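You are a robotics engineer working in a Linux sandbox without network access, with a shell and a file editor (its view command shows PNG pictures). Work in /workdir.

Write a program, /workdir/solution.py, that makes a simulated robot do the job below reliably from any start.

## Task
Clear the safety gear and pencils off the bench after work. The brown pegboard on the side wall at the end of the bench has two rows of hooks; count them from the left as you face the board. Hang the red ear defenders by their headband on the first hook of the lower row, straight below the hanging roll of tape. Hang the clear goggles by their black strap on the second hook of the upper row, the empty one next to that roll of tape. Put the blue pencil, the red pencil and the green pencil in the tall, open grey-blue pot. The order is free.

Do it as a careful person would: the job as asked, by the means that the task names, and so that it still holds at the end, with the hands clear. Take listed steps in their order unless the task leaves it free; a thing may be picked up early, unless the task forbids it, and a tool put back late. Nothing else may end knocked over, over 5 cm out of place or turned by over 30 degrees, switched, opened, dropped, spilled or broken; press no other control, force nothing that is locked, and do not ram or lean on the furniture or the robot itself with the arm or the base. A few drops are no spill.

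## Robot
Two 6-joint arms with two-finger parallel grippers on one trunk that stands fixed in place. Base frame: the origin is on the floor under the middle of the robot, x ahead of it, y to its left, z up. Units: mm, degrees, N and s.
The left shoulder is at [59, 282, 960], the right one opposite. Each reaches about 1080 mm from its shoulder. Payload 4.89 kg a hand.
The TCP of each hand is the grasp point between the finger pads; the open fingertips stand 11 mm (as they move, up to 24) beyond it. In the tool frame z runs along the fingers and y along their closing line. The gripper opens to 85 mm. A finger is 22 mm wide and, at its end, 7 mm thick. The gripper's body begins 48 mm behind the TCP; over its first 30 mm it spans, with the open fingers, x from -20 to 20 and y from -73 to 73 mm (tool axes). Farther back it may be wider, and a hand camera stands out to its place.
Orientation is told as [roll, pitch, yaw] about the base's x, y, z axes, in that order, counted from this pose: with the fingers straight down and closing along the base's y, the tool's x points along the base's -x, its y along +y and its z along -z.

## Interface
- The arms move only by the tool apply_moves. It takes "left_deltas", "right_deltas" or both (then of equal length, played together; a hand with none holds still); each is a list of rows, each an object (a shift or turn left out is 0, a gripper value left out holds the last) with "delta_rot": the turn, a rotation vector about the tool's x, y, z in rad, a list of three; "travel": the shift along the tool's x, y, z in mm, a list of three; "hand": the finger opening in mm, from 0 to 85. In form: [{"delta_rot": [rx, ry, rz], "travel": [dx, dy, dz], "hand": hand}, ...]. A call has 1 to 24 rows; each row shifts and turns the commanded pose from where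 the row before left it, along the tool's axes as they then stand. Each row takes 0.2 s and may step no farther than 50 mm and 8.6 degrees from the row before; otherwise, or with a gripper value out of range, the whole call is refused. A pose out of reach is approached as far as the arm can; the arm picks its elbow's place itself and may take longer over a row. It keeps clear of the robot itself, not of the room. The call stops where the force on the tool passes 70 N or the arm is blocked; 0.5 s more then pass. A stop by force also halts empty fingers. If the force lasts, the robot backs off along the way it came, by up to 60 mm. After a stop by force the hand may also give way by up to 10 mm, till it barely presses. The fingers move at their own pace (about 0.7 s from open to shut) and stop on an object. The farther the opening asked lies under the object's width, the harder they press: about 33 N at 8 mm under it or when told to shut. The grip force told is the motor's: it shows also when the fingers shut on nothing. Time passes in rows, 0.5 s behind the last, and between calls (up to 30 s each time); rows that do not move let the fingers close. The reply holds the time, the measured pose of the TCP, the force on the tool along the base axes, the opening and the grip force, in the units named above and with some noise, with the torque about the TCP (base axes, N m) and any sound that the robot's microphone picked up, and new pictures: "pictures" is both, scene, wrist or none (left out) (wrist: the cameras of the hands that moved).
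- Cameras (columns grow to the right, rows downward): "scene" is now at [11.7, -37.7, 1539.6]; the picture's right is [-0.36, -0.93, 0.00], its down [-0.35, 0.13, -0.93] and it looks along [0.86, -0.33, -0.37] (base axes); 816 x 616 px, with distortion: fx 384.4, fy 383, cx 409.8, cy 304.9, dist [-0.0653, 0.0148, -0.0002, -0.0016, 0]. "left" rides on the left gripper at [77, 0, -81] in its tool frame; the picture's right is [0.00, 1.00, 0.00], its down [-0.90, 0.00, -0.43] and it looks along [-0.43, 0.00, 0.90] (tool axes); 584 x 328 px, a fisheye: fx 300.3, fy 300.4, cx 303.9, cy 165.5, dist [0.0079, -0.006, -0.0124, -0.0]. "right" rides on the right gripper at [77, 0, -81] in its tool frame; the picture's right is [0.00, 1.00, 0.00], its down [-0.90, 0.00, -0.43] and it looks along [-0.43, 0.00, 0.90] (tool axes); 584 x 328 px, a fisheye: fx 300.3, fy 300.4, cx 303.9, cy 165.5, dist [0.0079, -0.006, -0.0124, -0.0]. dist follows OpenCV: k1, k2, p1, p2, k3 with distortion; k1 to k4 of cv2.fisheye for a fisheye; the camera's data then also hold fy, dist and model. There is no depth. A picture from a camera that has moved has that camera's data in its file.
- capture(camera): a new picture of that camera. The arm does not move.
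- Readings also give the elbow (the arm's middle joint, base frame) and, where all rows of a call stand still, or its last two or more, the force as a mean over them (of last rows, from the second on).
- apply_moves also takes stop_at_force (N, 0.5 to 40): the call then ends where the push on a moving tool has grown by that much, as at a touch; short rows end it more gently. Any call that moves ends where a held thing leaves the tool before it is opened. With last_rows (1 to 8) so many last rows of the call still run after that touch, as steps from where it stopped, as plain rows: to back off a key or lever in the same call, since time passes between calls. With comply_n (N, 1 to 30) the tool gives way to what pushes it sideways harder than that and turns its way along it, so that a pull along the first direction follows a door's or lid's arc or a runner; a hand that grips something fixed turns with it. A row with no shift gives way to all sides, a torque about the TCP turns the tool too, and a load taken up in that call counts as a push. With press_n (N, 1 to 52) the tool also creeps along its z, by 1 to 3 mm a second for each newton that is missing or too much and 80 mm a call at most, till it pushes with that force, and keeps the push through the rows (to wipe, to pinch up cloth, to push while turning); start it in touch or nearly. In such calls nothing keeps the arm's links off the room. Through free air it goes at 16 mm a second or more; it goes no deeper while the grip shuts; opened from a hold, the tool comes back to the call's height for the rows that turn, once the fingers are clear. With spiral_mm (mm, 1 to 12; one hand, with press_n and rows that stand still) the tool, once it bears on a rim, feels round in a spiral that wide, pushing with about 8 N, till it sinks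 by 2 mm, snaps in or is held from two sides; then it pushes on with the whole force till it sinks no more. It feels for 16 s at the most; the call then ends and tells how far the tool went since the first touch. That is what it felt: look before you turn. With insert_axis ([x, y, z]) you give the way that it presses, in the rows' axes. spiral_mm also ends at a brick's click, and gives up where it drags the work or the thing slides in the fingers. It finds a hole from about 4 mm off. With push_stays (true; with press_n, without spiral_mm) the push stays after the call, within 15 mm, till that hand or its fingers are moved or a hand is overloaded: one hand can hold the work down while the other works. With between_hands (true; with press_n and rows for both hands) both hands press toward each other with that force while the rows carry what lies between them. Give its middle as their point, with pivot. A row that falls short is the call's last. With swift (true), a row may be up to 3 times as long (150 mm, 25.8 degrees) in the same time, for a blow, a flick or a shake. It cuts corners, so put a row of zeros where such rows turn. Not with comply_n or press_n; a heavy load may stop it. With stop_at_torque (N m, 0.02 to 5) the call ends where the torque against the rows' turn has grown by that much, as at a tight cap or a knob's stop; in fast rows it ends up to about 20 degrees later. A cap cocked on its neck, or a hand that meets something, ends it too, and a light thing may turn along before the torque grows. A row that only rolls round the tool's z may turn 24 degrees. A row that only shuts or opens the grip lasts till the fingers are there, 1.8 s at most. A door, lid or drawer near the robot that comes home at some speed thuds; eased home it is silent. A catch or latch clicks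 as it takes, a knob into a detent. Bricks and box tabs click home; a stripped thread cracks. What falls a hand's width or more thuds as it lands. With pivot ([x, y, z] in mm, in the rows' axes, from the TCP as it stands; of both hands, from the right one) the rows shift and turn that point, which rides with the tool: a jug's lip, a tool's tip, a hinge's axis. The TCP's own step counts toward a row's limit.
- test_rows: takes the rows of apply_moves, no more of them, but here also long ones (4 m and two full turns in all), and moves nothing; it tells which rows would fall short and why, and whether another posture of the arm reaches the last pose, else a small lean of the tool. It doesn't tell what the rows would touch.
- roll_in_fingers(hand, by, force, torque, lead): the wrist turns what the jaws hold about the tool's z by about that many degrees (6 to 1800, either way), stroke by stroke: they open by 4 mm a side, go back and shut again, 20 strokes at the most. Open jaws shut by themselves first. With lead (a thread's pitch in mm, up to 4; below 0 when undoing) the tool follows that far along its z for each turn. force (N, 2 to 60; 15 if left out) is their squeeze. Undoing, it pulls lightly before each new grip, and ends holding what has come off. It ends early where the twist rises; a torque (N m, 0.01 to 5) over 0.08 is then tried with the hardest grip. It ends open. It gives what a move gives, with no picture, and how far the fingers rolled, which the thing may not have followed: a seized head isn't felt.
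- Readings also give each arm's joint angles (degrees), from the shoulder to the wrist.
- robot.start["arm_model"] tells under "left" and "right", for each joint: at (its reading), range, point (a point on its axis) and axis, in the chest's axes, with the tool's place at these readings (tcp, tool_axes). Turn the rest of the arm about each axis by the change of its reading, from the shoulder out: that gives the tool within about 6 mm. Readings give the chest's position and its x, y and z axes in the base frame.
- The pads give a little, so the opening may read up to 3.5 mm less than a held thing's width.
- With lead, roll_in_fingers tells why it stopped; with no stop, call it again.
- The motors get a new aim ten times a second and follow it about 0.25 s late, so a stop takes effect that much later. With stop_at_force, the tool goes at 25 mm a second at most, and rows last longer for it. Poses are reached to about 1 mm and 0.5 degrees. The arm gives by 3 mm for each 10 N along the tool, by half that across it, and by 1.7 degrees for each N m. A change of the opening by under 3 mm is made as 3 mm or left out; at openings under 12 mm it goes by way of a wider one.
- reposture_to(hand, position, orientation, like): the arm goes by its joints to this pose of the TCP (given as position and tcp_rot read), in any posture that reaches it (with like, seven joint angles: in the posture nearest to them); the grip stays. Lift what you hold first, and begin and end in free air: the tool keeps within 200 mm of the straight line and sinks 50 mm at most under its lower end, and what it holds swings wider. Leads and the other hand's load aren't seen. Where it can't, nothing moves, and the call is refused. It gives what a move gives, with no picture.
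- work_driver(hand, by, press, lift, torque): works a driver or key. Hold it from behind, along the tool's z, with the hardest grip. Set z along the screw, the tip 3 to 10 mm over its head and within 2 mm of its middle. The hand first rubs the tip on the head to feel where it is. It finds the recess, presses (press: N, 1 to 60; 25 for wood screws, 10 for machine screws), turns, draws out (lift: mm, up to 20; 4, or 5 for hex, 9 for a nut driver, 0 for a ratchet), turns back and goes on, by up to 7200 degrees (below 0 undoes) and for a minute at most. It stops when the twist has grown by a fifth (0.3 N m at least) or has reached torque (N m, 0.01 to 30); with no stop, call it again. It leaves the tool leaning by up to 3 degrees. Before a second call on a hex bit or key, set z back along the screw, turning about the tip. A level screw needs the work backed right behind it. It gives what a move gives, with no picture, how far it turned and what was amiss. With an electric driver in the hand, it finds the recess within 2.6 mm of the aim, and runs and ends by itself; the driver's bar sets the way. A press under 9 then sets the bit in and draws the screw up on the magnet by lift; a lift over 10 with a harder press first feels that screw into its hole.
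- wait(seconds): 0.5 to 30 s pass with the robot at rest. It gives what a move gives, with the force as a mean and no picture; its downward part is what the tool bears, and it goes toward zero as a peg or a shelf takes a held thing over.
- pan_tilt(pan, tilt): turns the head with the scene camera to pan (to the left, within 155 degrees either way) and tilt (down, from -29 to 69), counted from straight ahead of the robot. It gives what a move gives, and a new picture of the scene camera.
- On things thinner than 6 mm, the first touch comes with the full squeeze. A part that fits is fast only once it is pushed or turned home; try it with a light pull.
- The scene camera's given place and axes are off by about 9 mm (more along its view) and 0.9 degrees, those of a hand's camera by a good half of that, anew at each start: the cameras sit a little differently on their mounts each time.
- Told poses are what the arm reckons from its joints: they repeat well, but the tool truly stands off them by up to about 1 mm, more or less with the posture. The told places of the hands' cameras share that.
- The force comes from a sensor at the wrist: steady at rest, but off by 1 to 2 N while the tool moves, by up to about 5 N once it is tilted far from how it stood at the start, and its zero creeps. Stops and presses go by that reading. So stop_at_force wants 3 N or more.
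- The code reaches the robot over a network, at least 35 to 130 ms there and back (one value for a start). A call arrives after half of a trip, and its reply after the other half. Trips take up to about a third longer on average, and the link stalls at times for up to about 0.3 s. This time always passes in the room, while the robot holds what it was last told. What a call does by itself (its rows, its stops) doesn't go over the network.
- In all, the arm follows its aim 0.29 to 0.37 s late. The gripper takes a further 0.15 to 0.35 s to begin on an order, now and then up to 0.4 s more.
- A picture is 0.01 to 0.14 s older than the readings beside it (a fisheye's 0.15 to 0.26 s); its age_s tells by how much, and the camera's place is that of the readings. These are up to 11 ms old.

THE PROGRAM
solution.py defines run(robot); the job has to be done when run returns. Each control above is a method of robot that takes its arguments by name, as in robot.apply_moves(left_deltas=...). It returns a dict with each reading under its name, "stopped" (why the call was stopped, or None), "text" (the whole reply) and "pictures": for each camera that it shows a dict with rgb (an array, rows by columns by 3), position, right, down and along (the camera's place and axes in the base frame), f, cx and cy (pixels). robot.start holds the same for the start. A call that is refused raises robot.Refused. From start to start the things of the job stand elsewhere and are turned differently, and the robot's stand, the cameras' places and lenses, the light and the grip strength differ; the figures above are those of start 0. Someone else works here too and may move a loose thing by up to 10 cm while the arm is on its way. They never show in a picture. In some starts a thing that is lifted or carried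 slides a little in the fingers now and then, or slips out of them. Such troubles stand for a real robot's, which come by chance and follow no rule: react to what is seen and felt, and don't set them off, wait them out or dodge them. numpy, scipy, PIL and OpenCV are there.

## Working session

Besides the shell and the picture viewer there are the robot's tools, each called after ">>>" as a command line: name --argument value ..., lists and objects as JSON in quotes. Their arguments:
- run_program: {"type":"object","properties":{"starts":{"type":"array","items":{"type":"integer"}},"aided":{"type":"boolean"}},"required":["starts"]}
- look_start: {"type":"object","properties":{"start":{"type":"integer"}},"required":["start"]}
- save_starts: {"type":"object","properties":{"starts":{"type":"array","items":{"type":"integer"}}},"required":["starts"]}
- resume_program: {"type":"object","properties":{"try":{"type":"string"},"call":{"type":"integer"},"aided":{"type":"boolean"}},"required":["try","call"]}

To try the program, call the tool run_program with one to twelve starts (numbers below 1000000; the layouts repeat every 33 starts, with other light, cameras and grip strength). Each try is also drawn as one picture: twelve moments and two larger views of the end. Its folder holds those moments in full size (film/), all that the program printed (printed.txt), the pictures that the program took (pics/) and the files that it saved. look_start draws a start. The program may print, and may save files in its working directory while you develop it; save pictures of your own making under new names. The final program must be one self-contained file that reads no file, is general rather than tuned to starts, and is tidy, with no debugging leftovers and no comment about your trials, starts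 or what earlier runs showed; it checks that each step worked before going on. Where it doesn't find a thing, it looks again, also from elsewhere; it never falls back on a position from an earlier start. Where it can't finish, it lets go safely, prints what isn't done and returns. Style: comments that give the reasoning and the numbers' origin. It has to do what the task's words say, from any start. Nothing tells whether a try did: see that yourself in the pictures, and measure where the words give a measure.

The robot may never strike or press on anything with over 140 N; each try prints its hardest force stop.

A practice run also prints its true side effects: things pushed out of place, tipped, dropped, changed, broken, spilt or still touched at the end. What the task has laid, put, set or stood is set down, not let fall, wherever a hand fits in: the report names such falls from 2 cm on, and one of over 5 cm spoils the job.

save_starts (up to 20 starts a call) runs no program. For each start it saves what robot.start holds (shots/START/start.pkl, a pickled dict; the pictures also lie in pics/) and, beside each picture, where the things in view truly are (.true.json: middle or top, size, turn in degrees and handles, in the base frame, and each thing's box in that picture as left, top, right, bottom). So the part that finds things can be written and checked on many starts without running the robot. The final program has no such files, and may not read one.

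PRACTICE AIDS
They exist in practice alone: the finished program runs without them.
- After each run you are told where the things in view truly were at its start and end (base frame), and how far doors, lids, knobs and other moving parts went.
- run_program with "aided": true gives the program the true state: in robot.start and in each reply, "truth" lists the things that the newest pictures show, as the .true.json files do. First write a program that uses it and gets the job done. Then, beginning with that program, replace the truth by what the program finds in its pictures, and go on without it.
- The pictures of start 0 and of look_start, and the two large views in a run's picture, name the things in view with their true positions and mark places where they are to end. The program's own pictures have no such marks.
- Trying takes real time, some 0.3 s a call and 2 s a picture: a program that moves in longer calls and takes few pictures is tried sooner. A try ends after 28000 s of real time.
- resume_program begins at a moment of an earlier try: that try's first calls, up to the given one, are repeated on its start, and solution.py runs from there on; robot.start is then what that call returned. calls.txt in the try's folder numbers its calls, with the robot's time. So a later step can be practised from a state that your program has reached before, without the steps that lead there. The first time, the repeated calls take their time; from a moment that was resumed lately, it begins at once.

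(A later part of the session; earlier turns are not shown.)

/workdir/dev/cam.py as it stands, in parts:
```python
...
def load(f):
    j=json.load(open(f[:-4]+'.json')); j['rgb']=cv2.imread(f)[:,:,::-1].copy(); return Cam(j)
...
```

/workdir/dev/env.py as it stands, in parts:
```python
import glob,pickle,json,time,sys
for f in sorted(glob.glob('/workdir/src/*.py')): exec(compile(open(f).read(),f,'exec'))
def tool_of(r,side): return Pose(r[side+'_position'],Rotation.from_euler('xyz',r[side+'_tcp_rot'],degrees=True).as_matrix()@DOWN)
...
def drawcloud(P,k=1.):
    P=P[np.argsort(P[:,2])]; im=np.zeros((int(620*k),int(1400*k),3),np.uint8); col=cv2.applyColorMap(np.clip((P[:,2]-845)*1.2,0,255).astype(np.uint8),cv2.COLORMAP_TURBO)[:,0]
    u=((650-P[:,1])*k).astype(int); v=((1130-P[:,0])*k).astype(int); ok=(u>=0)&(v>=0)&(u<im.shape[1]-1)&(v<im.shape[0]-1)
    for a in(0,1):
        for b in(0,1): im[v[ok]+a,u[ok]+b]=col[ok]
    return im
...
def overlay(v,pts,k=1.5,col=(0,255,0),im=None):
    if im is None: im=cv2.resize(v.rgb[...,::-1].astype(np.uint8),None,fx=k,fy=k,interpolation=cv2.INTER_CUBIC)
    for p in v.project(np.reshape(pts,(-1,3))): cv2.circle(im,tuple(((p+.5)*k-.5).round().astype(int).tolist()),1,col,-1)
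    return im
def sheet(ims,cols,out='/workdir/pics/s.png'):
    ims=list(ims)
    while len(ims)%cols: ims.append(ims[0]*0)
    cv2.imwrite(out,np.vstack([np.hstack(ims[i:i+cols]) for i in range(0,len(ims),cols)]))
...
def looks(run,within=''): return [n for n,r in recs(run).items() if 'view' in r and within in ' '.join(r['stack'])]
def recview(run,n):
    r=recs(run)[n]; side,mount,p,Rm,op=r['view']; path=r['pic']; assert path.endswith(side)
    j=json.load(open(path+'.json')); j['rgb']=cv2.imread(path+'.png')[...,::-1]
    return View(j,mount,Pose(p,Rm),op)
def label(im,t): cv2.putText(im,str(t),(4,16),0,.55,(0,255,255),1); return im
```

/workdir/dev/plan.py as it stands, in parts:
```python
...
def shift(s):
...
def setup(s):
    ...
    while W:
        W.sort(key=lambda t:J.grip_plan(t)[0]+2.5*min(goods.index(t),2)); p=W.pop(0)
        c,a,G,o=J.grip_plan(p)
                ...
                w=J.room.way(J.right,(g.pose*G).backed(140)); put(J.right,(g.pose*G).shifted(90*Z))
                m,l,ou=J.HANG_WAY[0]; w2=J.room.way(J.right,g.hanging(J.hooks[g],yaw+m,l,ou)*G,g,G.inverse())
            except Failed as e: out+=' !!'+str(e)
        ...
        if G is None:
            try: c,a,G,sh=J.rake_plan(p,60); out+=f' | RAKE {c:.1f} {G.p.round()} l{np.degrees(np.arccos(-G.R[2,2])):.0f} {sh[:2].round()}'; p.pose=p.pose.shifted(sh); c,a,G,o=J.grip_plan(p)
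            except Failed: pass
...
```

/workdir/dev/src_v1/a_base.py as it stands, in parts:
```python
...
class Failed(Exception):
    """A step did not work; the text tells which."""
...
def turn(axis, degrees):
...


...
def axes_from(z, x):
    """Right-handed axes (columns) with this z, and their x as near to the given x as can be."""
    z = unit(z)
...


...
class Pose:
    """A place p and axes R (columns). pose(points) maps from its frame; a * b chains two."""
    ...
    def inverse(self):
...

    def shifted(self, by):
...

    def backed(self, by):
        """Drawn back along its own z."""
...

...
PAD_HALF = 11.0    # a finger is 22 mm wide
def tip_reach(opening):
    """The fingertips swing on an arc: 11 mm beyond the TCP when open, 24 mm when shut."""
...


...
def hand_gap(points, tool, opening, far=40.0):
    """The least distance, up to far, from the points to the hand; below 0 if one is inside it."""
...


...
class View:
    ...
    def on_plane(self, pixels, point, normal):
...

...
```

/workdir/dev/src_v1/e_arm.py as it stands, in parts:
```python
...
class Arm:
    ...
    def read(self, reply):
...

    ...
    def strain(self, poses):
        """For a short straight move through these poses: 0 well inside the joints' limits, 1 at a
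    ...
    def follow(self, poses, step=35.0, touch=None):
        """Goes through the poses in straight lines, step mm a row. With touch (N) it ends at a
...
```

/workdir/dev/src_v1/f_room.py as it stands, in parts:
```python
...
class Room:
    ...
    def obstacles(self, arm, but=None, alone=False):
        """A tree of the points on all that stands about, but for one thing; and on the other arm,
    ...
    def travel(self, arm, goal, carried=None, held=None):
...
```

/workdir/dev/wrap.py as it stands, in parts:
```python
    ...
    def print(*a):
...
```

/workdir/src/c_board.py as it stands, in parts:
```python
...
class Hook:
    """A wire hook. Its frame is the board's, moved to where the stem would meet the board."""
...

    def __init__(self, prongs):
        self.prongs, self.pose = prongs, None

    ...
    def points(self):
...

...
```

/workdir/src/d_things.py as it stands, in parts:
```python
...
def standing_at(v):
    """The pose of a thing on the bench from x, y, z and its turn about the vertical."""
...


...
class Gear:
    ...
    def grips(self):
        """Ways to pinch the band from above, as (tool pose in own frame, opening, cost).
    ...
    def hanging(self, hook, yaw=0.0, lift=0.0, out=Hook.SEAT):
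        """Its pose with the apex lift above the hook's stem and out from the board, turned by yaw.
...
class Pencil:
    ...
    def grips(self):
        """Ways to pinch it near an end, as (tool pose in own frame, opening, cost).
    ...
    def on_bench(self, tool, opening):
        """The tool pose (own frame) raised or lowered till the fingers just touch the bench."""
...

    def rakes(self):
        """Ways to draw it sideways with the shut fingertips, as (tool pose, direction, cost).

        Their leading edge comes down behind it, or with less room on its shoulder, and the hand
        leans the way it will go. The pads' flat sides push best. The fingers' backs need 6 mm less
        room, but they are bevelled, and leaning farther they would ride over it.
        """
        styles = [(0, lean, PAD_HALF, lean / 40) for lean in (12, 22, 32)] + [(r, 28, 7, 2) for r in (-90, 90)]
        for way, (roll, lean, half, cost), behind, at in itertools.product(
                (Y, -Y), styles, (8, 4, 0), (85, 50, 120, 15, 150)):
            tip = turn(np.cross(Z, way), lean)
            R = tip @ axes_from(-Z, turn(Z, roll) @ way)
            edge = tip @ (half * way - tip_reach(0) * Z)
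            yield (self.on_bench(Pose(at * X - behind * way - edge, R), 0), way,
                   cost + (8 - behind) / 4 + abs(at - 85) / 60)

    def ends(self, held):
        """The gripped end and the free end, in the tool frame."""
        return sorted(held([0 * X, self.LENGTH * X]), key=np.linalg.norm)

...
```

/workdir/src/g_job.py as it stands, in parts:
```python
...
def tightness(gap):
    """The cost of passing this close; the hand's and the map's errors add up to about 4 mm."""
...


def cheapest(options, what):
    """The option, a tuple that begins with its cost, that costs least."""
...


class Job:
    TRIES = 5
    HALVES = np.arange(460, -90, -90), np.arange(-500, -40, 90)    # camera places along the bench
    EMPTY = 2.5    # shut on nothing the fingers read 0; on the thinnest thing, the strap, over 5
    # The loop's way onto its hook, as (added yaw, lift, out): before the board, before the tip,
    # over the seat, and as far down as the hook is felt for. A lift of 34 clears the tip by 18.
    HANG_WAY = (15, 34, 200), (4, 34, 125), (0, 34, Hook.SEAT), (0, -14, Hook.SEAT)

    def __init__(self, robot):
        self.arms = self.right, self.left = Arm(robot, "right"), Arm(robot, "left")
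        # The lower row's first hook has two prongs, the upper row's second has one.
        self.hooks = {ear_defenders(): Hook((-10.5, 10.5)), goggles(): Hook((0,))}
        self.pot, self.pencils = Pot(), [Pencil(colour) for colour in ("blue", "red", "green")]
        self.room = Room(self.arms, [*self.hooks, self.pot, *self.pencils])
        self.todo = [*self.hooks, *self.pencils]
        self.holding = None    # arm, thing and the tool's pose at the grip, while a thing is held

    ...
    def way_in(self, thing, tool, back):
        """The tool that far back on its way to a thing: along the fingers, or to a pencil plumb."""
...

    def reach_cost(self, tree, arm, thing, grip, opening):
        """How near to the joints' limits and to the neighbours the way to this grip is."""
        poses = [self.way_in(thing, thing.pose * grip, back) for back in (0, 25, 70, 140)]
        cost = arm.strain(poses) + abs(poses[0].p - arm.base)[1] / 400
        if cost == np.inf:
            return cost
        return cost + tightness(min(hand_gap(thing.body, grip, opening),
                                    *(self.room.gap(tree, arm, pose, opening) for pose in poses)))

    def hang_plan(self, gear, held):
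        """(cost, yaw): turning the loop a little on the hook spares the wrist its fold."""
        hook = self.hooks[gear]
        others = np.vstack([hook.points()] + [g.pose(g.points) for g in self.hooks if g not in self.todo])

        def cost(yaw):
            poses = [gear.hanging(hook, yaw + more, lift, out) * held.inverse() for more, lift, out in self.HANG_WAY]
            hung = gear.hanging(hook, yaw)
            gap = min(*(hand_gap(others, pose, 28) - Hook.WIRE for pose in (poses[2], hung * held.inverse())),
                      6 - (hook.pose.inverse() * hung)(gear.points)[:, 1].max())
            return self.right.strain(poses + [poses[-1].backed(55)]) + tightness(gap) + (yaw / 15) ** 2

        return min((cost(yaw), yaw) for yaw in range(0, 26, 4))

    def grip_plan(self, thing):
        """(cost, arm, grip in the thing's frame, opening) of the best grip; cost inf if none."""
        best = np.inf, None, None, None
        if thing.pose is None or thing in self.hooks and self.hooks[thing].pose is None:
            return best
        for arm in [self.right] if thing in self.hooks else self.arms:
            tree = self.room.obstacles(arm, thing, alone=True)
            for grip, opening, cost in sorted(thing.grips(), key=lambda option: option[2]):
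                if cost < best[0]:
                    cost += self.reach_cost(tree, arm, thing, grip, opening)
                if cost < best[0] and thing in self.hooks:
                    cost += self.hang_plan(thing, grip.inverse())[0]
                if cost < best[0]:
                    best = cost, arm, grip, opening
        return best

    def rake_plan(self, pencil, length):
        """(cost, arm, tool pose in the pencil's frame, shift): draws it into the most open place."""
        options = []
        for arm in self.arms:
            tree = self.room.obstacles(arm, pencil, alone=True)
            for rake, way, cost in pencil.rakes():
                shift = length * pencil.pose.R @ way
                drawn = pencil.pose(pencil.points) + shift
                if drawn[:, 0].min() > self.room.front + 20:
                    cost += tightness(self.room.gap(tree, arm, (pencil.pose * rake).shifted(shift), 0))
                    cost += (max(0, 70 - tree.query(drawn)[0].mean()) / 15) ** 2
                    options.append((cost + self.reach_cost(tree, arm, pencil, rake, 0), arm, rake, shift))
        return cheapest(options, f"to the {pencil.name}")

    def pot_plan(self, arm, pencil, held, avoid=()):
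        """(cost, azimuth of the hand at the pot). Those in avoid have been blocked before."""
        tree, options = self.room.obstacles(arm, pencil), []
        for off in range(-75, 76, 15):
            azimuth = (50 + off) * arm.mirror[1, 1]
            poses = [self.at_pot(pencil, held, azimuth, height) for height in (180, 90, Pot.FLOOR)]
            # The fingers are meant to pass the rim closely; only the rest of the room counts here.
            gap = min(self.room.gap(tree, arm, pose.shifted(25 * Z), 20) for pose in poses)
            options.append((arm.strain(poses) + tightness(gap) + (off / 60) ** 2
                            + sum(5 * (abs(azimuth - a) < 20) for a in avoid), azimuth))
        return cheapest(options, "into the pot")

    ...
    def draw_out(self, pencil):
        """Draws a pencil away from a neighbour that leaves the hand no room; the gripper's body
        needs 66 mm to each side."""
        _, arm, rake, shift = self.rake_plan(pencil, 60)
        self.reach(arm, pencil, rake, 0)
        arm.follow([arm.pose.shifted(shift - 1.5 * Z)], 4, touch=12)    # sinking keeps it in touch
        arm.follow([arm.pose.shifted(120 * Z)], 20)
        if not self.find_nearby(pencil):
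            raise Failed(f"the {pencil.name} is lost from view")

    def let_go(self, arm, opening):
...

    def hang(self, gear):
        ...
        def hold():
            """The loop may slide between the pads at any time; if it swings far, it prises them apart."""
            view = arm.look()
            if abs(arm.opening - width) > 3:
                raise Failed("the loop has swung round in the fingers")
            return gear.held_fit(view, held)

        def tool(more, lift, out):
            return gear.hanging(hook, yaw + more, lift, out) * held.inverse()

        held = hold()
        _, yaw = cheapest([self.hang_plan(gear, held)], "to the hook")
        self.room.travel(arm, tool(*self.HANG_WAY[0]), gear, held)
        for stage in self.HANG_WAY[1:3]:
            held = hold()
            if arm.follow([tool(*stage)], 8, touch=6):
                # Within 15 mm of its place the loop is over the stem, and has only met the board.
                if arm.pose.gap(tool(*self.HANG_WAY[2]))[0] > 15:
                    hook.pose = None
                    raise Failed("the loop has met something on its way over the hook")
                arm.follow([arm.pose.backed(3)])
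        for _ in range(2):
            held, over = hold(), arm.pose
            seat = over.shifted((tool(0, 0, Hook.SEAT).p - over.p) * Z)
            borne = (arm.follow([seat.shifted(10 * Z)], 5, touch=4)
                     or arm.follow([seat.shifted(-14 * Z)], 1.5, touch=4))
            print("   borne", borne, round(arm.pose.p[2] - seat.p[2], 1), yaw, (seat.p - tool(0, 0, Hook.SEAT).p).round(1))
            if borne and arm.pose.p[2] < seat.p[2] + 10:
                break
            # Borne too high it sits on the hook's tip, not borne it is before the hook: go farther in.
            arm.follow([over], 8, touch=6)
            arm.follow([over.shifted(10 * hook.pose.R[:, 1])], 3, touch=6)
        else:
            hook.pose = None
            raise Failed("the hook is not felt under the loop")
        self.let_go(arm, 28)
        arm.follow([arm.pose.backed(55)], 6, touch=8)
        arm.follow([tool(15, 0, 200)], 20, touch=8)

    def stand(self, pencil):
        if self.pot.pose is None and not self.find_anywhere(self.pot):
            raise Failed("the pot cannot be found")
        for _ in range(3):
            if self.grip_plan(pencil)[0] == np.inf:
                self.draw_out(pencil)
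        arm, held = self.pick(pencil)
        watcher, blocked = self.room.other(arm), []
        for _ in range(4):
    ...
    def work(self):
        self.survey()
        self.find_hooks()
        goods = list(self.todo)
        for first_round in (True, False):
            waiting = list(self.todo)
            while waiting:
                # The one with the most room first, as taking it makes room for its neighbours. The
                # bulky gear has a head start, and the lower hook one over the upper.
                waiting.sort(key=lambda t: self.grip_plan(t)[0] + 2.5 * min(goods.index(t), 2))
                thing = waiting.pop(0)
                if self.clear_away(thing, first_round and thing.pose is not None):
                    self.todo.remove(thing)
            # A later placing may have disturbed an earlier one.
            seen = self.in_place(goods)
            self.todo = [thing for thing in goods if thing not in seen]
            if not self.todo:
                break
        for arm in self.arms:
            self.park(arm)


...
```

```bash
cd /workdir && cat > dev/ed.py <<'EOF'
def sub(path,old,new,count=1):
    path='/workdir/src/'+path; s=open(path).read(); assert s.count(old)==count,(path,s.count(old),old[:60]); open(path,'w').write(s.replace(old,new))
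def between(path,a,b,new):
    path='/workdir/src/'+path; s=open(path).read(); assert s.count(a)==1,(s.count(a),a); i=s.index(a); j=s.index(b,i) if b else len(s); open(path,'w').write(s[:i]+new+s[j:])
A,B,C,D,E,F,G='a_base.py b_map.py c_board.py d_things.py e_arm.py f_room.py g_job.py'.split()
EOF
python - <<'EOF'
exec(open('/workdir/dev/ed.py').read())
between(G,"    # The loop's way onto its hook","    def __init__",'''    # The loop's way onto its hook, as (added yaw, lift, out): before the board, before the tip,
    # over the seat, and on it. A lift of 32 clears the tip by 16, less where the loop curves down.
    HANG_WAY = (15, 32, 200), (4, 32, 125), (0, 32, Hook.SEAT), (0, 0, Hook.SEAT)

''')
between(G,'    def hang_plan(self, gear, held):','    def grip_plan','''    def at_hook(self, gear, held, yaw, stage):
        """The tool pose for a stage of HANG_WAY. Lifting brings the inner finger up to the hook,
        so the loop is also shifted toward the fingers' side, by a third as much."""
        hook, (more, lift, out) = self.hooks[gear], self.HANG_WAY[stage]
        tool = gear.hanging(hook, yaw + more, lift, out) * held.inverse()
        return tool.shifted(-np.sign(held.inverse().p[1]) * lift / 3 * hook.pose.R[:, 0])

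    def hang_plan(self, gear, held):
        """(cost, yaw): turning the loop a little on the hook spares the wrist its fold."""
        hook = self.hooks[gear]
        others = np.vstack([hook.points()] + [g.pose(g.points) for g in self.hooks if g not in self.todo])

        def cost(yaw):
            poses = [self.at_hook(gear, held, yaw, stage) for stage in range(4)]
            to_board = -(hook.pose.inverse() * gear.hanging(hook, yaw))(gear.points)[:, 1].max()
            gap = min(hand_gap(others, poses[2], gear.thickness), hand_gap(others, poses[3], 28), to_board + 6)
            return self.right.strain(poses + [poses[3].backed(55)]) + tightness(gap) + (yaw / 15) ** 2

        return min((cost(yaw), yaw) for yaw in range(0, 26, 4))

''')
between(G,'        def tool(more, lift, out):','    def stand(self, pencil):','''        held = hold()
        _, yaw = cheapest([self.hang_plan(gear, held)], "to the hook")
        self.room.travel(arm, self.at_hook(gear, held, yaw, 0), gear, held)
        for stage in (1, 2):
            held = hold()
            goal = self.at_hook(gear, held, yaw, stage)
            if arm.follow([goal], 8, touch=6):
                # Within 15 mm of its place the loop is over the stem, and has only met the board.
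                if stage == 1 or arm.pose.gap(goal)[0] > 15:
                    hook.pose = None
                    raise Failed("the loop has met something on its way over the hook")
                arm.follow([arm.pose.backed(3)])
        into = hook.pose.R[:, 1]
        for _ in range(2):
            held, over = hold(), arm.pose
            drop = gear.hanging(hook)(gear.apex) - (over * held)(gear.apex)
            seat = over.shifted(drop - (drop @ into) * into)
            borne = (arm.follow([seat.shifted(10 * Z)], 5, touch=4)
                     or arm.follow([seat.shifted(-14 * Z)], 1.5, touch=4))
            print("   borne", borne, round(arm.pose.p[2] - seat.p[2], 1), yaw, drop.round(1))
            if borne and arm.pose.p[2] < seat.p[2] + 10:
                break
            # Borne too high it sits on the hook's tip, not borne it is before the hook: go farther in.
            arm.follow([seat, over] if not borne else [over], 8, touch=6)
            arm.follow([over.shifted(10 * into)], 3, touch=6)
        else:
            hook.pose = None
            raise Failed("the hook is not felt under the loop")
        self.let_go(arm, 28)
        arm.follow([arm.pose.backed(55)], 6, touch=8)
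        arm.follow([self.at_hook(gear, held, yaw, 0)], 20, touch=8)

''')
sub(G,"arm.follow([seat, over] if not borne else [over], 8, touch=6)","arm.follow([over], 8, touch=6)")
EOF
sed -i "s/m,l,ou=J.HANG_WAY\[0\]; w2=J.room.way(J.right,g.hanging(J.hooks\[g\],yaw+m,l,ou)\*G,g,G.inverse())/w2=J.room.way(J.right,J.at_hook(g,G.inverse(),yaw,0),g,G.inverse())/" dev/plan.py
cat > dev/t24.py <<'EOF'
__name__='x'
exec(open('/workdir/dev/plan.py').read())
J=setup(0)
gear=list(J.hooks)[0]; hook=J.hooks[gear]
for G,o,c in gear.grips():
    if o==30:
        hc,yaw=J.hang_plan(gear,G.inverse())
        if hc<np.inf: print(G.p.round(),G.R[:,2].round(1),round(c,1),round(hc,1),yaw,round(hand_gap(hook.points(),J.at_hook(gear,G.inverse(),yaw,2),10)))
for s in (18,27,30,20):
    J=setup(s)
    for g in J.hooks: g.pose=None
    p=max(J.pencils,key=lambda p:J.grip_plan(p)[0]); print(s,[ (q.pose(87.5*X).round(), round(J.grip_plan(q)[0],1)) for q in J.pencils],J.pot.pose.p)
    for q in J.pencils:
        if q is not p: q.pose=None
    res=[]
    for arm in J.arms:
        tree=J.room.obstacles(arm,p,alone=True)
        for rake,way,c in p.rakes():
            poses=[J.way_in(p,p.pose*rake,b) for b in (0,25,70,140)]
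            res.append((round(min(J.room.gap(tree,arm,q,0) for q in poses),1),round(J.room.gap(tree,arm,poses[0].shifted(60*p.pose.R@way),0)),arm.side,rake.p.round(),rake.R[:,0].round(1),round(np.degrees(np.arccos(-rake.R[2,2]))),(p.pose.R@way).round(1),round(c,1)))
    for r in sorted(res,key=lambda r:-r[0])[:4]: print('  ',*r)
    print('   best x-style',*max([r for r in res if abs(r[4][0])<.5],key=lambda r:r[0]))
EOF
python dev/t24.py
```

```text
[-24. -46.  29.] [-0.   0.1 -1. ] 0.1 0.9 12 20
[-22. -45.  30.] [-0.2  0.  -1. ] 0.1 1.7 16 20
[-24. -46.  31.] [ 0.1  0.2 -1. ] 0.5 0.4 8 19
[-21. -44.  31.] [-0.4 -0.1 -0.9] 0.5 2.8 20 18
[-31. -49.  30.] [-0.   0.1 -1. ] 0.4 1.1 12 22
[-30. -49.  30.] [-0.2  0.  -1. ] 0.4 1.7 16 21
[-32. -50.  30.] [ 0.2  0.2 -1. ] 0.8 0.5 8 21
[-28. -48.  30.] [-0.6 -0.2 -0.8] 1.7 3.9 12 11
[-40. -52.  32.] [-0.  0. -1.] 0.7 1.4 12 24
[-41. -52.  31.] [ 0.2  0.1 -1. ] 1.1 0.8 12 25
[-37. -51.  30.] [-0.6 -0.1 -0.8] 2.0 2.6 12 10
[-29.  48.  31.] [-0.4  0.1 -0.9] 0.8 3.0 8 5
[-39.  52.  31.] [-0.2  0.  -1. ] 0.7 4.7 20 4
[-38.  52.  31.] [-0.4  0.  -0.9] 1.1 2.6 12 6
[-37.  51.  30.] [-0.6  0.1 -0.8] 2.0 3.0 12 6
18 [(array([647., 173., 854.]), np.float64(0.4)), (array([728., 114., 854.]), np.float64(1.4)), (array([714., 305., 854.]), inf)] [824.  84. 850.]Traceback (most recent call last):
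  File "/workdir/dev/t24.py", line 20, in <module>
    res.append((round(min(J.room.gap(tree,arm,q,0) for q in poses),1),round(J.room.gap(tree,arm,poses[0].shifted(60*p.pose.R@way),0)),arm.side,rake.p.round(),rake.R[:,0].round(1),round(np.degrees(np.arccos(-rake.R[2,2]))),(p.pose.R@way).round(1),round(c,1)))
                                                                      ~~~~~^^^^^^^^^^^^^^^^^^^^^^^^^^^^^^^^^^^^^^^^^^^^^^^^^^^^^^^^^^
OverflowError: cannot convert float infinity to integer
```

```bash
cd /workdir && sed -i 's/round(J.room.gap(tree,arm,poses\[0\].shifted(60\*p.pose.R@way),0))/round(J.room.gap(tree,arm,poses[0].shifted(60*p.pose.R@way),0),1)/' dev/t24.py && python dev/t24.py | tail -n +16 | sed 's/np.float64//g;s/array//g'
cat > dev/t22.py <<'EOF'
__name__='x'
exec(open('/workdir/dev/plan.py').read())
ims=[]
for s in map(int,sys.argv[1:]):
    J=setup(s); im=drawcloud(np.vstack([J.room.fixed]+[t.pose(t.points) for t in J.room.things]),1.0)
    ims.append(label(im[150:600,100:1200].copy(),s))
sheet(ims,1)
EOF
python dev/t22.py 16 18 27
```

```text
18 [(([647., 173., 854.]), (0.4)), (([728., 114., 854.]), (1.4)), (([714., 305., 854.]), inf)] [824.  84. 850.]
   40.0 40.0 right [15. -3. 23.] [ 0.  -0.8 -0.5] 32 [ 0.1 -1.   0. ] 4.0
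   40.0 40.0 right [15.  3. 21.] [-1. -0. -0.] 28 [ 0.1 -1.   0. ] 3.2
   40.0 40.0 right [15. -1. 21.] [-1. -0. -0.] 28 [ 0.1 -1.   0. ] 4.2
   40.0 40.0 right [15. -5. 21.] [-1. -0. -0.] 28 [ 0.1 -1.   0. ] 5.2
   best x-style 40.0 40.0 right [15. -3. 23.] [ 0.  -0.8 -0.5] 32 [ 0.1 -1.   0. ] 4.0
27 [(([803.,  76., 854.]), (4.0)), (([616.,  14., 854.]), (1.7)), (([799., 384., 854.]), inf)] [763. -28. 850.]
   27.3 -inf left [150.  14.  22.] [ 0.  -1.  -0.2] 12 [1. 0. 0.] 1.4
   23.7 -inf left [150.  10.  22.] [ 0.  -1.  -0.2] 12 [1. 0. 0.] 2.4
   20.0 -inf left [150.   6.  22.] [ 0.  -1.  -0.2] 12 [1. 0. 0.] 3.4
   0.7 -6.3 left [15.  5. 21.] [ 1.  0. -0.] 28 [-1. -0.  0.] 5.2
   best x-style 27.3 -inf left [150.  14.  22.] [ 0.  -1.  -0.2] 12 [1. 0. 0.] 1.4
30 [(([729., 136., 854.]), (1.7)), (([621.,  20., 854.]), (0.8)), (([812., 216., 854.]), inf)] [ 780. -109.  850.]
   3.8 -13.6 left [ 15. -14.  22.] [ 0.   1.  -0.2] 12 [1.  0.2 0. ] 1.5
   3.8 -11.7 left [ 15. -10.  22.] [ 0.   1.  -0.2] 12 [1.  0.2 0. ] 2.5
   3.8 -11.4 left [15. -6. 22.] [ 0.   1.  -0.2] 12 [1.  0.2 0. ] 3.5
   0.1 -7.1 right [120.  -5.  21.] [-1. -0. -0.] 28 [-1.  -0.2  0. ] 4.6
   best x-style 3.8 -13.6 left [ 15. -14.  22.] [ 0.   1.  -0.2] 12 [1.  0.2 0. ] 1.5
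20 [(([597.,  39., 854.]), (1.0)), (([733., 131., 854.]), (1.4)), (([819., 208., 854.]), inf)] [780.   0. 850.]
   6.2 -6.4 left [150.   5.  21.] [ 1.  0. -0.] 28 [-1.  -0.1  0. ] 5.1
   6.2 11.2 left [150.   5.  21.] [-1.  0. -0.] 28 [-1.  -0.1  0. ] 5.1
   2.4 -5.5 left [150.   1.  21.] [ 1.  0. -0.] 28 [-1.  -0.1  0. ] 4.1
   2.4 10.7 left [150.   1.  21.] [-1.  0. -0.] 28 [-1.  -0.1  0. ] 4.1
   best x-style 2.2 7.6 left [150.   3.  23.] [ 0.   0.8 -0.5] 32 [-1.  -0.1  0. ] 3.9
```

View /workdir/pics/s.png

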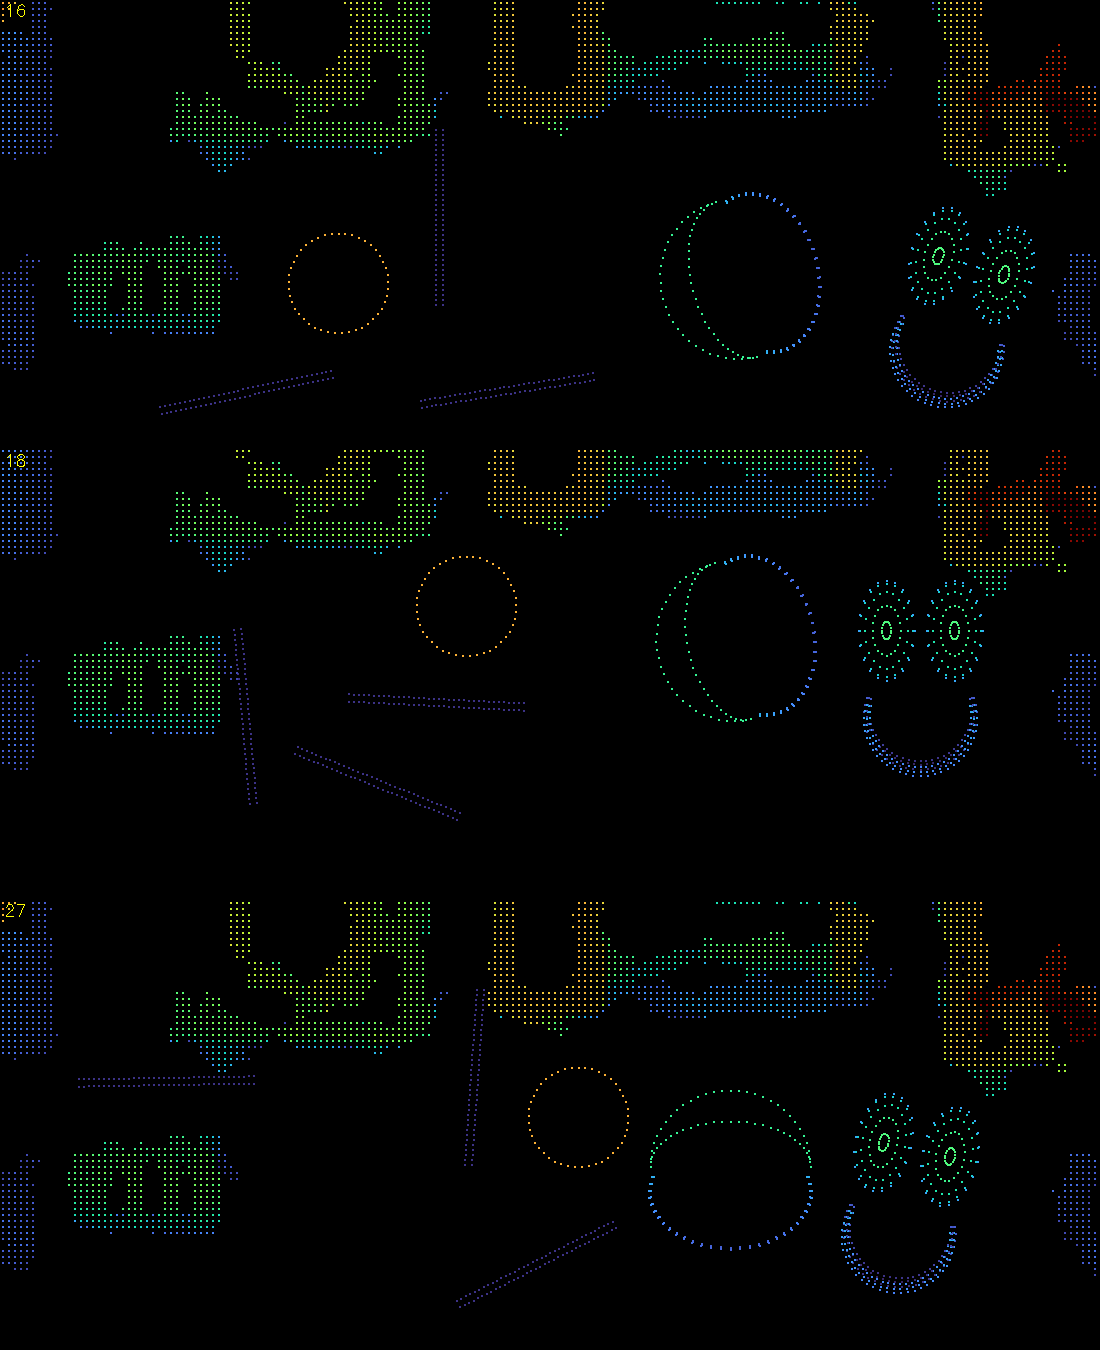

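```bash
cd /workdir && cat > dev/t25.py <<'EOF'
exec(open('/workdir/dev/env.py').read())
v=recview('014_start20',190)
print(v.on_plane(np.array([[417,30],[411,150],[406,280]])/1.5,850*Z,Z).round(1))
print(v.on_plane(np.array([[304,70],[322,250],[345,390]])/1.5,853.6*Z,Z).round(1))
for run in ('014_start14','014_start20','014_start30','014_start2'):
    F=np.load(f'/workdir/runs/{run}/fixed.npy'); dy=-100 if '30' in run else 0
    for z in (856,880,910,940):
        print(run[4:],z,[int(F[(abs(F[:,1]-y-dy)<6)&(abs(F[:,2]-z)<4)&(F[:,0]>780),0].min(initial=999)) for y in range(130,381,20)])
ims=[]
for run,n in (('014_start20',188),('014_start14',276),('014_start30',377),('014_start30',630)):
    n=min(looks(run),key=lambda k:abs(k-n)); ims.append(label(overlay(recview(run,n),np.zeros((1,3)),1.5),n))
sheet(ims,2)
EOF
python dev/t25.py
```

```text
[[857.1 291.6 850. ]
 [857.8 245.6 850. ]
 [858.1 190.4 850. ]]
[[812.1 275.2 853.6]
 [818.4 213.4 853.6]
 [824.8 147.5 853.6]]
start14 856 [842, 842, 824, 830, 824, 830, 836, 836, 842, 818, 806, 824, 836]
start14 880 [842, 842, 830, 830, 830, 836, 836, 836, 842, 818, 806, 836, 836]
start14 910 [842, 842, 836, 842, 842, 842, 842, 836, 842, 836, 818, 836, 836]
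start14 940 [848, 842, 842, 842, 842, 842, 848, 848, 848, 848, 842, 842, 842]
start20 856 [839, 833, 827, 833, 833, 833, 833, 833, 827, 809, 803, 821, 833]
start20 880 [839, 833, 827, 833, 833, 833, 833, 833, 839, 809, 803, 833, 833]
start20 910 [839, 833, 833, 839, 839, 839, 839, 839, 839, 839, 839, 833, 833]
start20 940 [845, 845, 845, 851, 845, 851, 851, 851, 887, 899, 851, 851, 845]
start30 856 [839, 821, 821, 821, 827, 833, 839, 833, 833, 815, 809, 827, 839]
start30 880 [839, 839, 833, 833, 839, 833, 839, 833, 839, 815, 809, 827, 839]
start30 910 [839, 839, 833, 839, 839, 839, 845, 839, 839, 839, 815, 839, 839]
start30 940 [845, 845, 845, 845, 851, 845, 845, 839, 845, 845, 845, 851, 845]
start2 856 [835, 829, 835, 841, 835, 841, 841, 835, 835, 817, 823, 847, 841]
start2 880 [841, 829, 835, 841, 841, 841, 841, 841, 841, 817, 823, 847, 841]
start2 910 [841, 835, 835, 841, 841, 841, 841, 847, 841, 847, 847, 847, 847]
start2 940 [841, 841, 835, 841, 841, 841, 841, 853, 895, 847, 853, 853, 853]
```

View /workdir/pics/s.png

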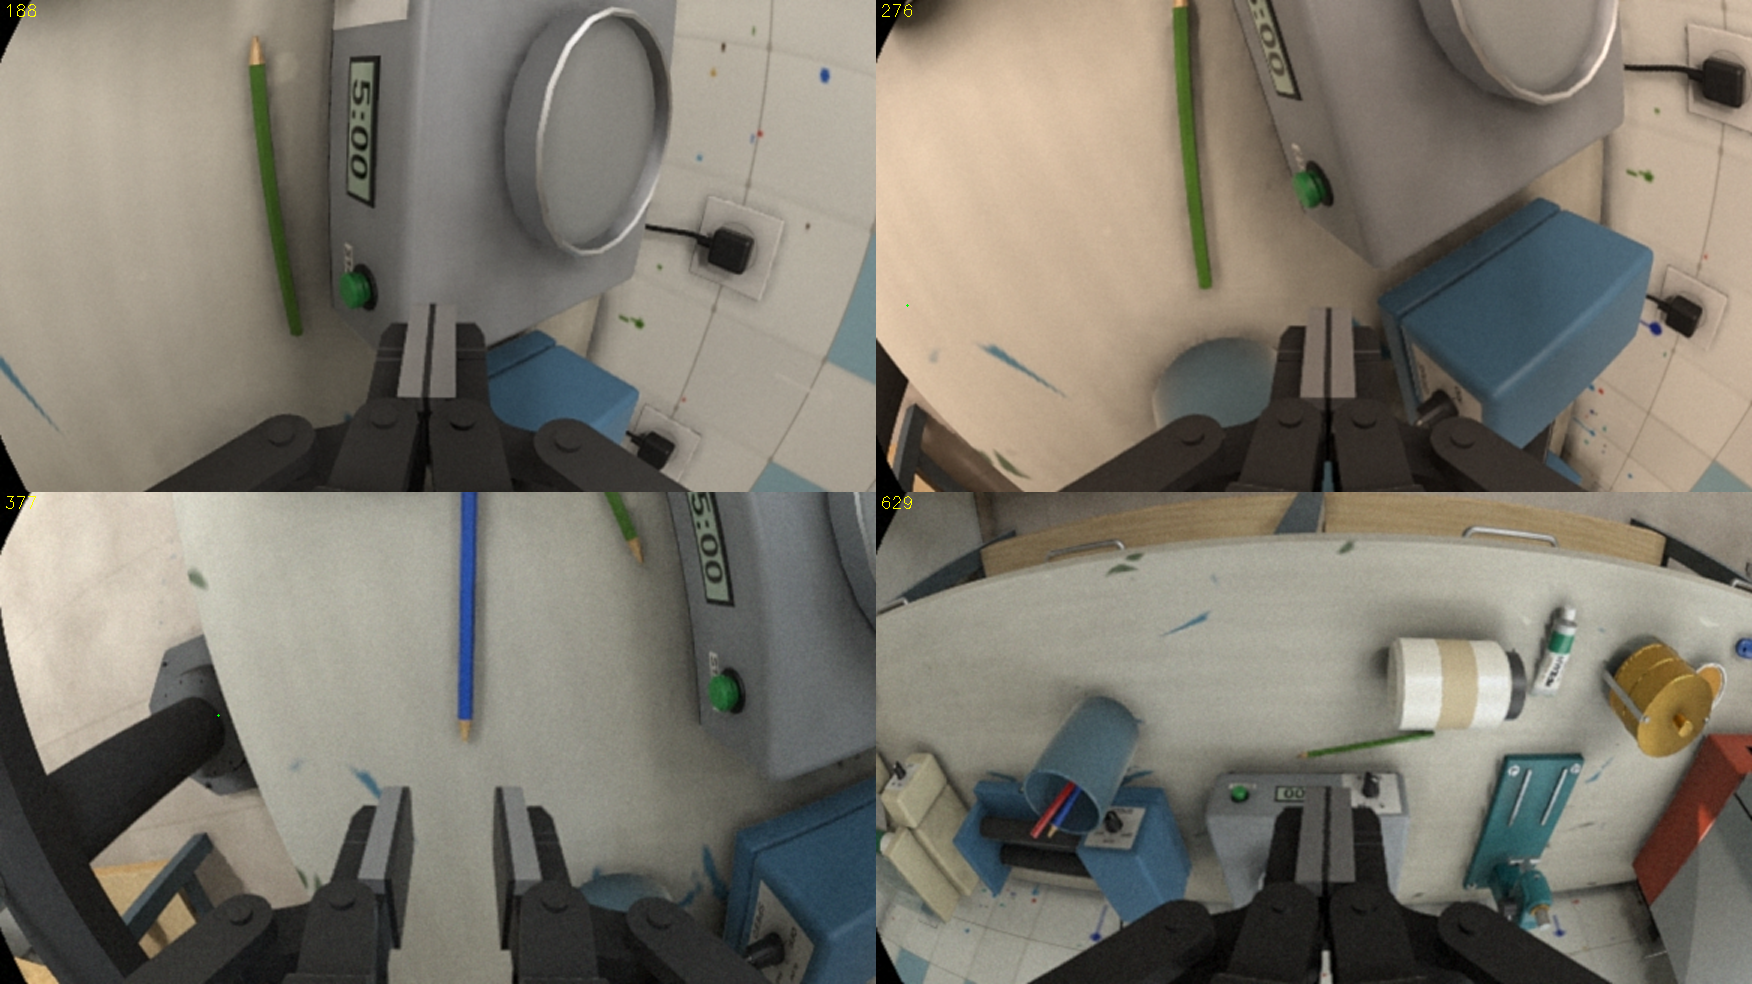

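```bash
cd /workdir && python - <<'EOF'
exec(open('/workdir/dev/ed.py').read())
between(D,'    def rakes(self):','    def ends(self, held):','''    def rakes(self, at, way):
        """Ways to push it sideways at this place with the shut fingertips, as (tool pose, cost).

        Their leading edge comes down behind it, or with less room on its shoulder, and the hand
        leans the way it will go. The pads' flat sides push best. The fingers' backs need 6 mm less
        room, but they are bevelled, and leaning farther they would ride over it.
        """
        styles = ([(roll, lean, PAD_HALF, lean / 40) for roll in (0, 180) for lean in (8, 20, 32)]
                  + [(roll, 28, 7, 2) for roll in (-90, 90)])
        for (roll, lean, half, cost), behind in itertools.product(styles, (8, 4, 0)):
            leaning = turn(np.cross(Z, way), lean)
            edge = leaning @ (half * way - tip_reach(0) * Z)
            tool = Pose(at * X - behind * way - edge, leaning @ axes_from(-Z, turn(Z, roll) @ way))
            yield self.on_bench(tool, 0), cost + (8 - behind) / 4

    def pushed(self, at, shift):
        """Its pose after such a push: it swings about its farther end."""
        hinge = Pose(self.LENGTH * (at < self.LENGTH / 2) * X, np.eye(3))
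        angle = np.degrees(np.arctan(shift[1] / (at - hinge.p[0])))
        return self.pose * hinge * standing_at([0, 0, 0, angle]) * hinge.inverse()

''')
between(G,'    def reach_cost(','    def at_hook','''    def reach_cost(self, tree, arm, thing, grip, opening, allowance=0.0):
        """How near to the joints' limits and to the neighbours the way to this grip is."""
        poses = [self.way_in(thing, thing.pose * grip, back) for back in (0, 25, 70, 140)]
        cost = arm.strain(poses) + abs(poses[0].p - arm.base)[1] / 400
        if cost == np.inf:
            return cost
        return cost + tightness(allowance + min(hand_gap(thing.body, grip, opening),
                                                *(self.room.gap(tree, arm, pose, opening) for pose in poses)))

''')
between(G,'    def rake_plan(','    def pot_plan','''    def rake_plan(self, pencil):
        """(cost, arm, tool pose in the pencil's frame, shift) of a push after which it can be gripped.
        The map's noise swells the machines by 10 mm and more, so the fingers may go 7 mm nearer."""
        trees = {arm: self.room.obstacles(arm, pencil, alone=True) for arm in self.arms}
        lying, best = pencil.pose, (np.inf,)
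        for at, way, length in itertools.product((15, 55, 120, 150), (Y, -Y), (25, 45, 70)):
            pencil.pose = pencil.pushed(at, length * way)
            points, after = pencil.pose(pencil.points), self.grip_plan(pencil)[0]
            pencil.pose, shift = lying, length * lying.R @ way
            moved = points[np.abs(pencil.points[:, 0] - at) < 60]
            if after > best[0] or moved[:, 0].min() < self.room.front or trees[self.left].query(moved)[0].min() < 6:
                continue
            for (rake, cost), (arm, tree) in itertools.product(pencil.rakes(at, way), trees.items()):
                cost += after + tightness(7 + self.room.gap(tree, arm, (lying * rake).shifted(shift), 0))
                if cost < best[0]:
                    best = min(best, (cost + self.reach_cost(tree, arm, pencil, rake, 0, 7), arm, rake, shift),
                               key=lambda option: option[0])
        return cheapest([best], f"to the {pencil.name}")

''')
sub(G,"self.rake_plan(pencil, 60)","self.rake_plan(pencil)")
sub(G,"if after > best[0] or","if after >= best[0] or")
EOF
python - <<'EOF'
s=open('/workdir/dev/plan.py').read()
s=s.replace("J.rake_plan(p,60); out+=f' | RAKE {c:.1f} {G.p.round()} l{np.degrees(np.arccos(-G.R[2,2])):.0f} {sh[:2].round()}'; p.pose=p.pose.shifted(sh);","J.rake_plan(p); out+=f' | RAKE {a.side[0]} {c:.1f} {G.p.round()} x{G.R[:,0].round(1)} {sh[:2].round()}'; p.pose=p.pushed(G.p[0],p.pose.R.T@sh);")
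open('/workdir/dev/plan.py','w').write(s)
EOF
(python dev/plan.py 0 2 4 14 16 18 23 > /tmp/p1.txt 2>&1 & python dev/plan.py 20 27 29 30 > /tmp/p2.txt 2>&1; wait); cat /tmp/p1.txt /tmp/p2.txt
```

```text
 0 | ear 1.1 w8 y-46 | gog 1.2 w4 y-64 | l 0.6 x13 az-50 | l 0.7 x13 az-50 | l 1.5 x148 az-50 top 110111 3s
 2 | ear 3.0 w8 y52 | gog 1.0 w0 y-64 | l 0.6 x13 az-50 | l 0.8 x13 az-50 | r 2.3 x148 az50 top 110111 4s
 4 | ear 1.1 w12 y-46 | gog 1.8 w8 y63 | r 1.0 x13 az50 | l 1.0 x13 az-50 | l 1.8 x13 az-35 top 110111 4s
14 | ear 0.9 w4 y-46 | gog 1.0 w0 y-64 | r 1.0 x13 az50 | l 1.9 x148 az-50 | RAKE l 2.5 [ 55. -10.  23.] x[ 0.   0.9 -0.3] [-67.  20.] | l 0.6 x13 az-50 top 111111 20s
16 | ear 1.0 w4 y-46 | gog 0.6 w0 y-64 | l 0.1 x13 az-50 | r 1.0 x13 az50 | RAKE l 2.9 [120. -10.  23.] x[ 0.   0.9 -0.3] [  0. -25.] | l 1.6 x148 az-50 top 111111 13s
18 | ear 1.1 w8 y-46 | gog 0.6 w4 y-64 | l 0.4 x13 az-50 | l 1.4 x148 az-50 | RAKE l 0.9 [15. 16. 22.] x[ 0.  -1.  -0.1] [  4. -45.] | l 0.4 x13 az-50 top 111111 6s
23 | ear 3.0 w8 y52 | gog 0.9 w0 y-64 | l 1.0 x13 az-50 | l 1.6 x148 az-50 | l 3.9 x12 az-50 top 110111 5s
20 | ear 1.1 w4 y-46 | gog 0.6 w0 y-64 | r 1.0 x13 az50 | l 1.4 x148 az-50 | RAKE l 4.9 [150.  -3.  21.] x[-1.  0. -0.] [-70.  -7.] | l 1.2 x148 az-50 top 110111 21s
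27 | ear 1.1 w4 y-46 | gog 1.3 w0 y-55 | l 1.7 x148 az-50 | r 4.0 x12 az50 | RAKE l 1.1 [150.  16.  22.] x[0.  1.  0.1] [25.  0.] | l 0.9 x148 az-50 top 110111 15s
29 | ear 1.1 w4 y-46 | l 0.6 x13 az-50 | l 0.5 x13 az-50 | gog 4.7 w20 y73 | r 2.5 x148 az50 top 110111 5s
30 | ear 0.4 w8 y-46 | gog 0.6 w0 y-64 | l 0.8 x13 az-50 | l 1.7 x148 az-50 | RAKE l 5.3 [120.   5.  23.] x[ 0.  -0.8 -0.5] [-68. -15.] | l 1.4 x148 az-50 top 111111 19s
```

```bash
cd /workdir && python - <<'EOF'
exec(open('/workdir/dev/ed.py').read())
sub(G,"self.grip_plan(t)[0] + 2.5 * min(goods.index(t), 2))","self.grip_plan(t)[0] + (0, 1, 4, 4, 4)[goods.index(t)])")
s=open('/workdir/dev/plan.py').read().replace("2.5*min(goods.index(t),2)","(0,1,4,4,4)[goods.index(t)]"); open('/workdir/dev/plan.py','w').write(s)
EOF
cat src/*.py dev/wrap.py > solution.py && python -c "import solution"
```

```text
(no output)
```

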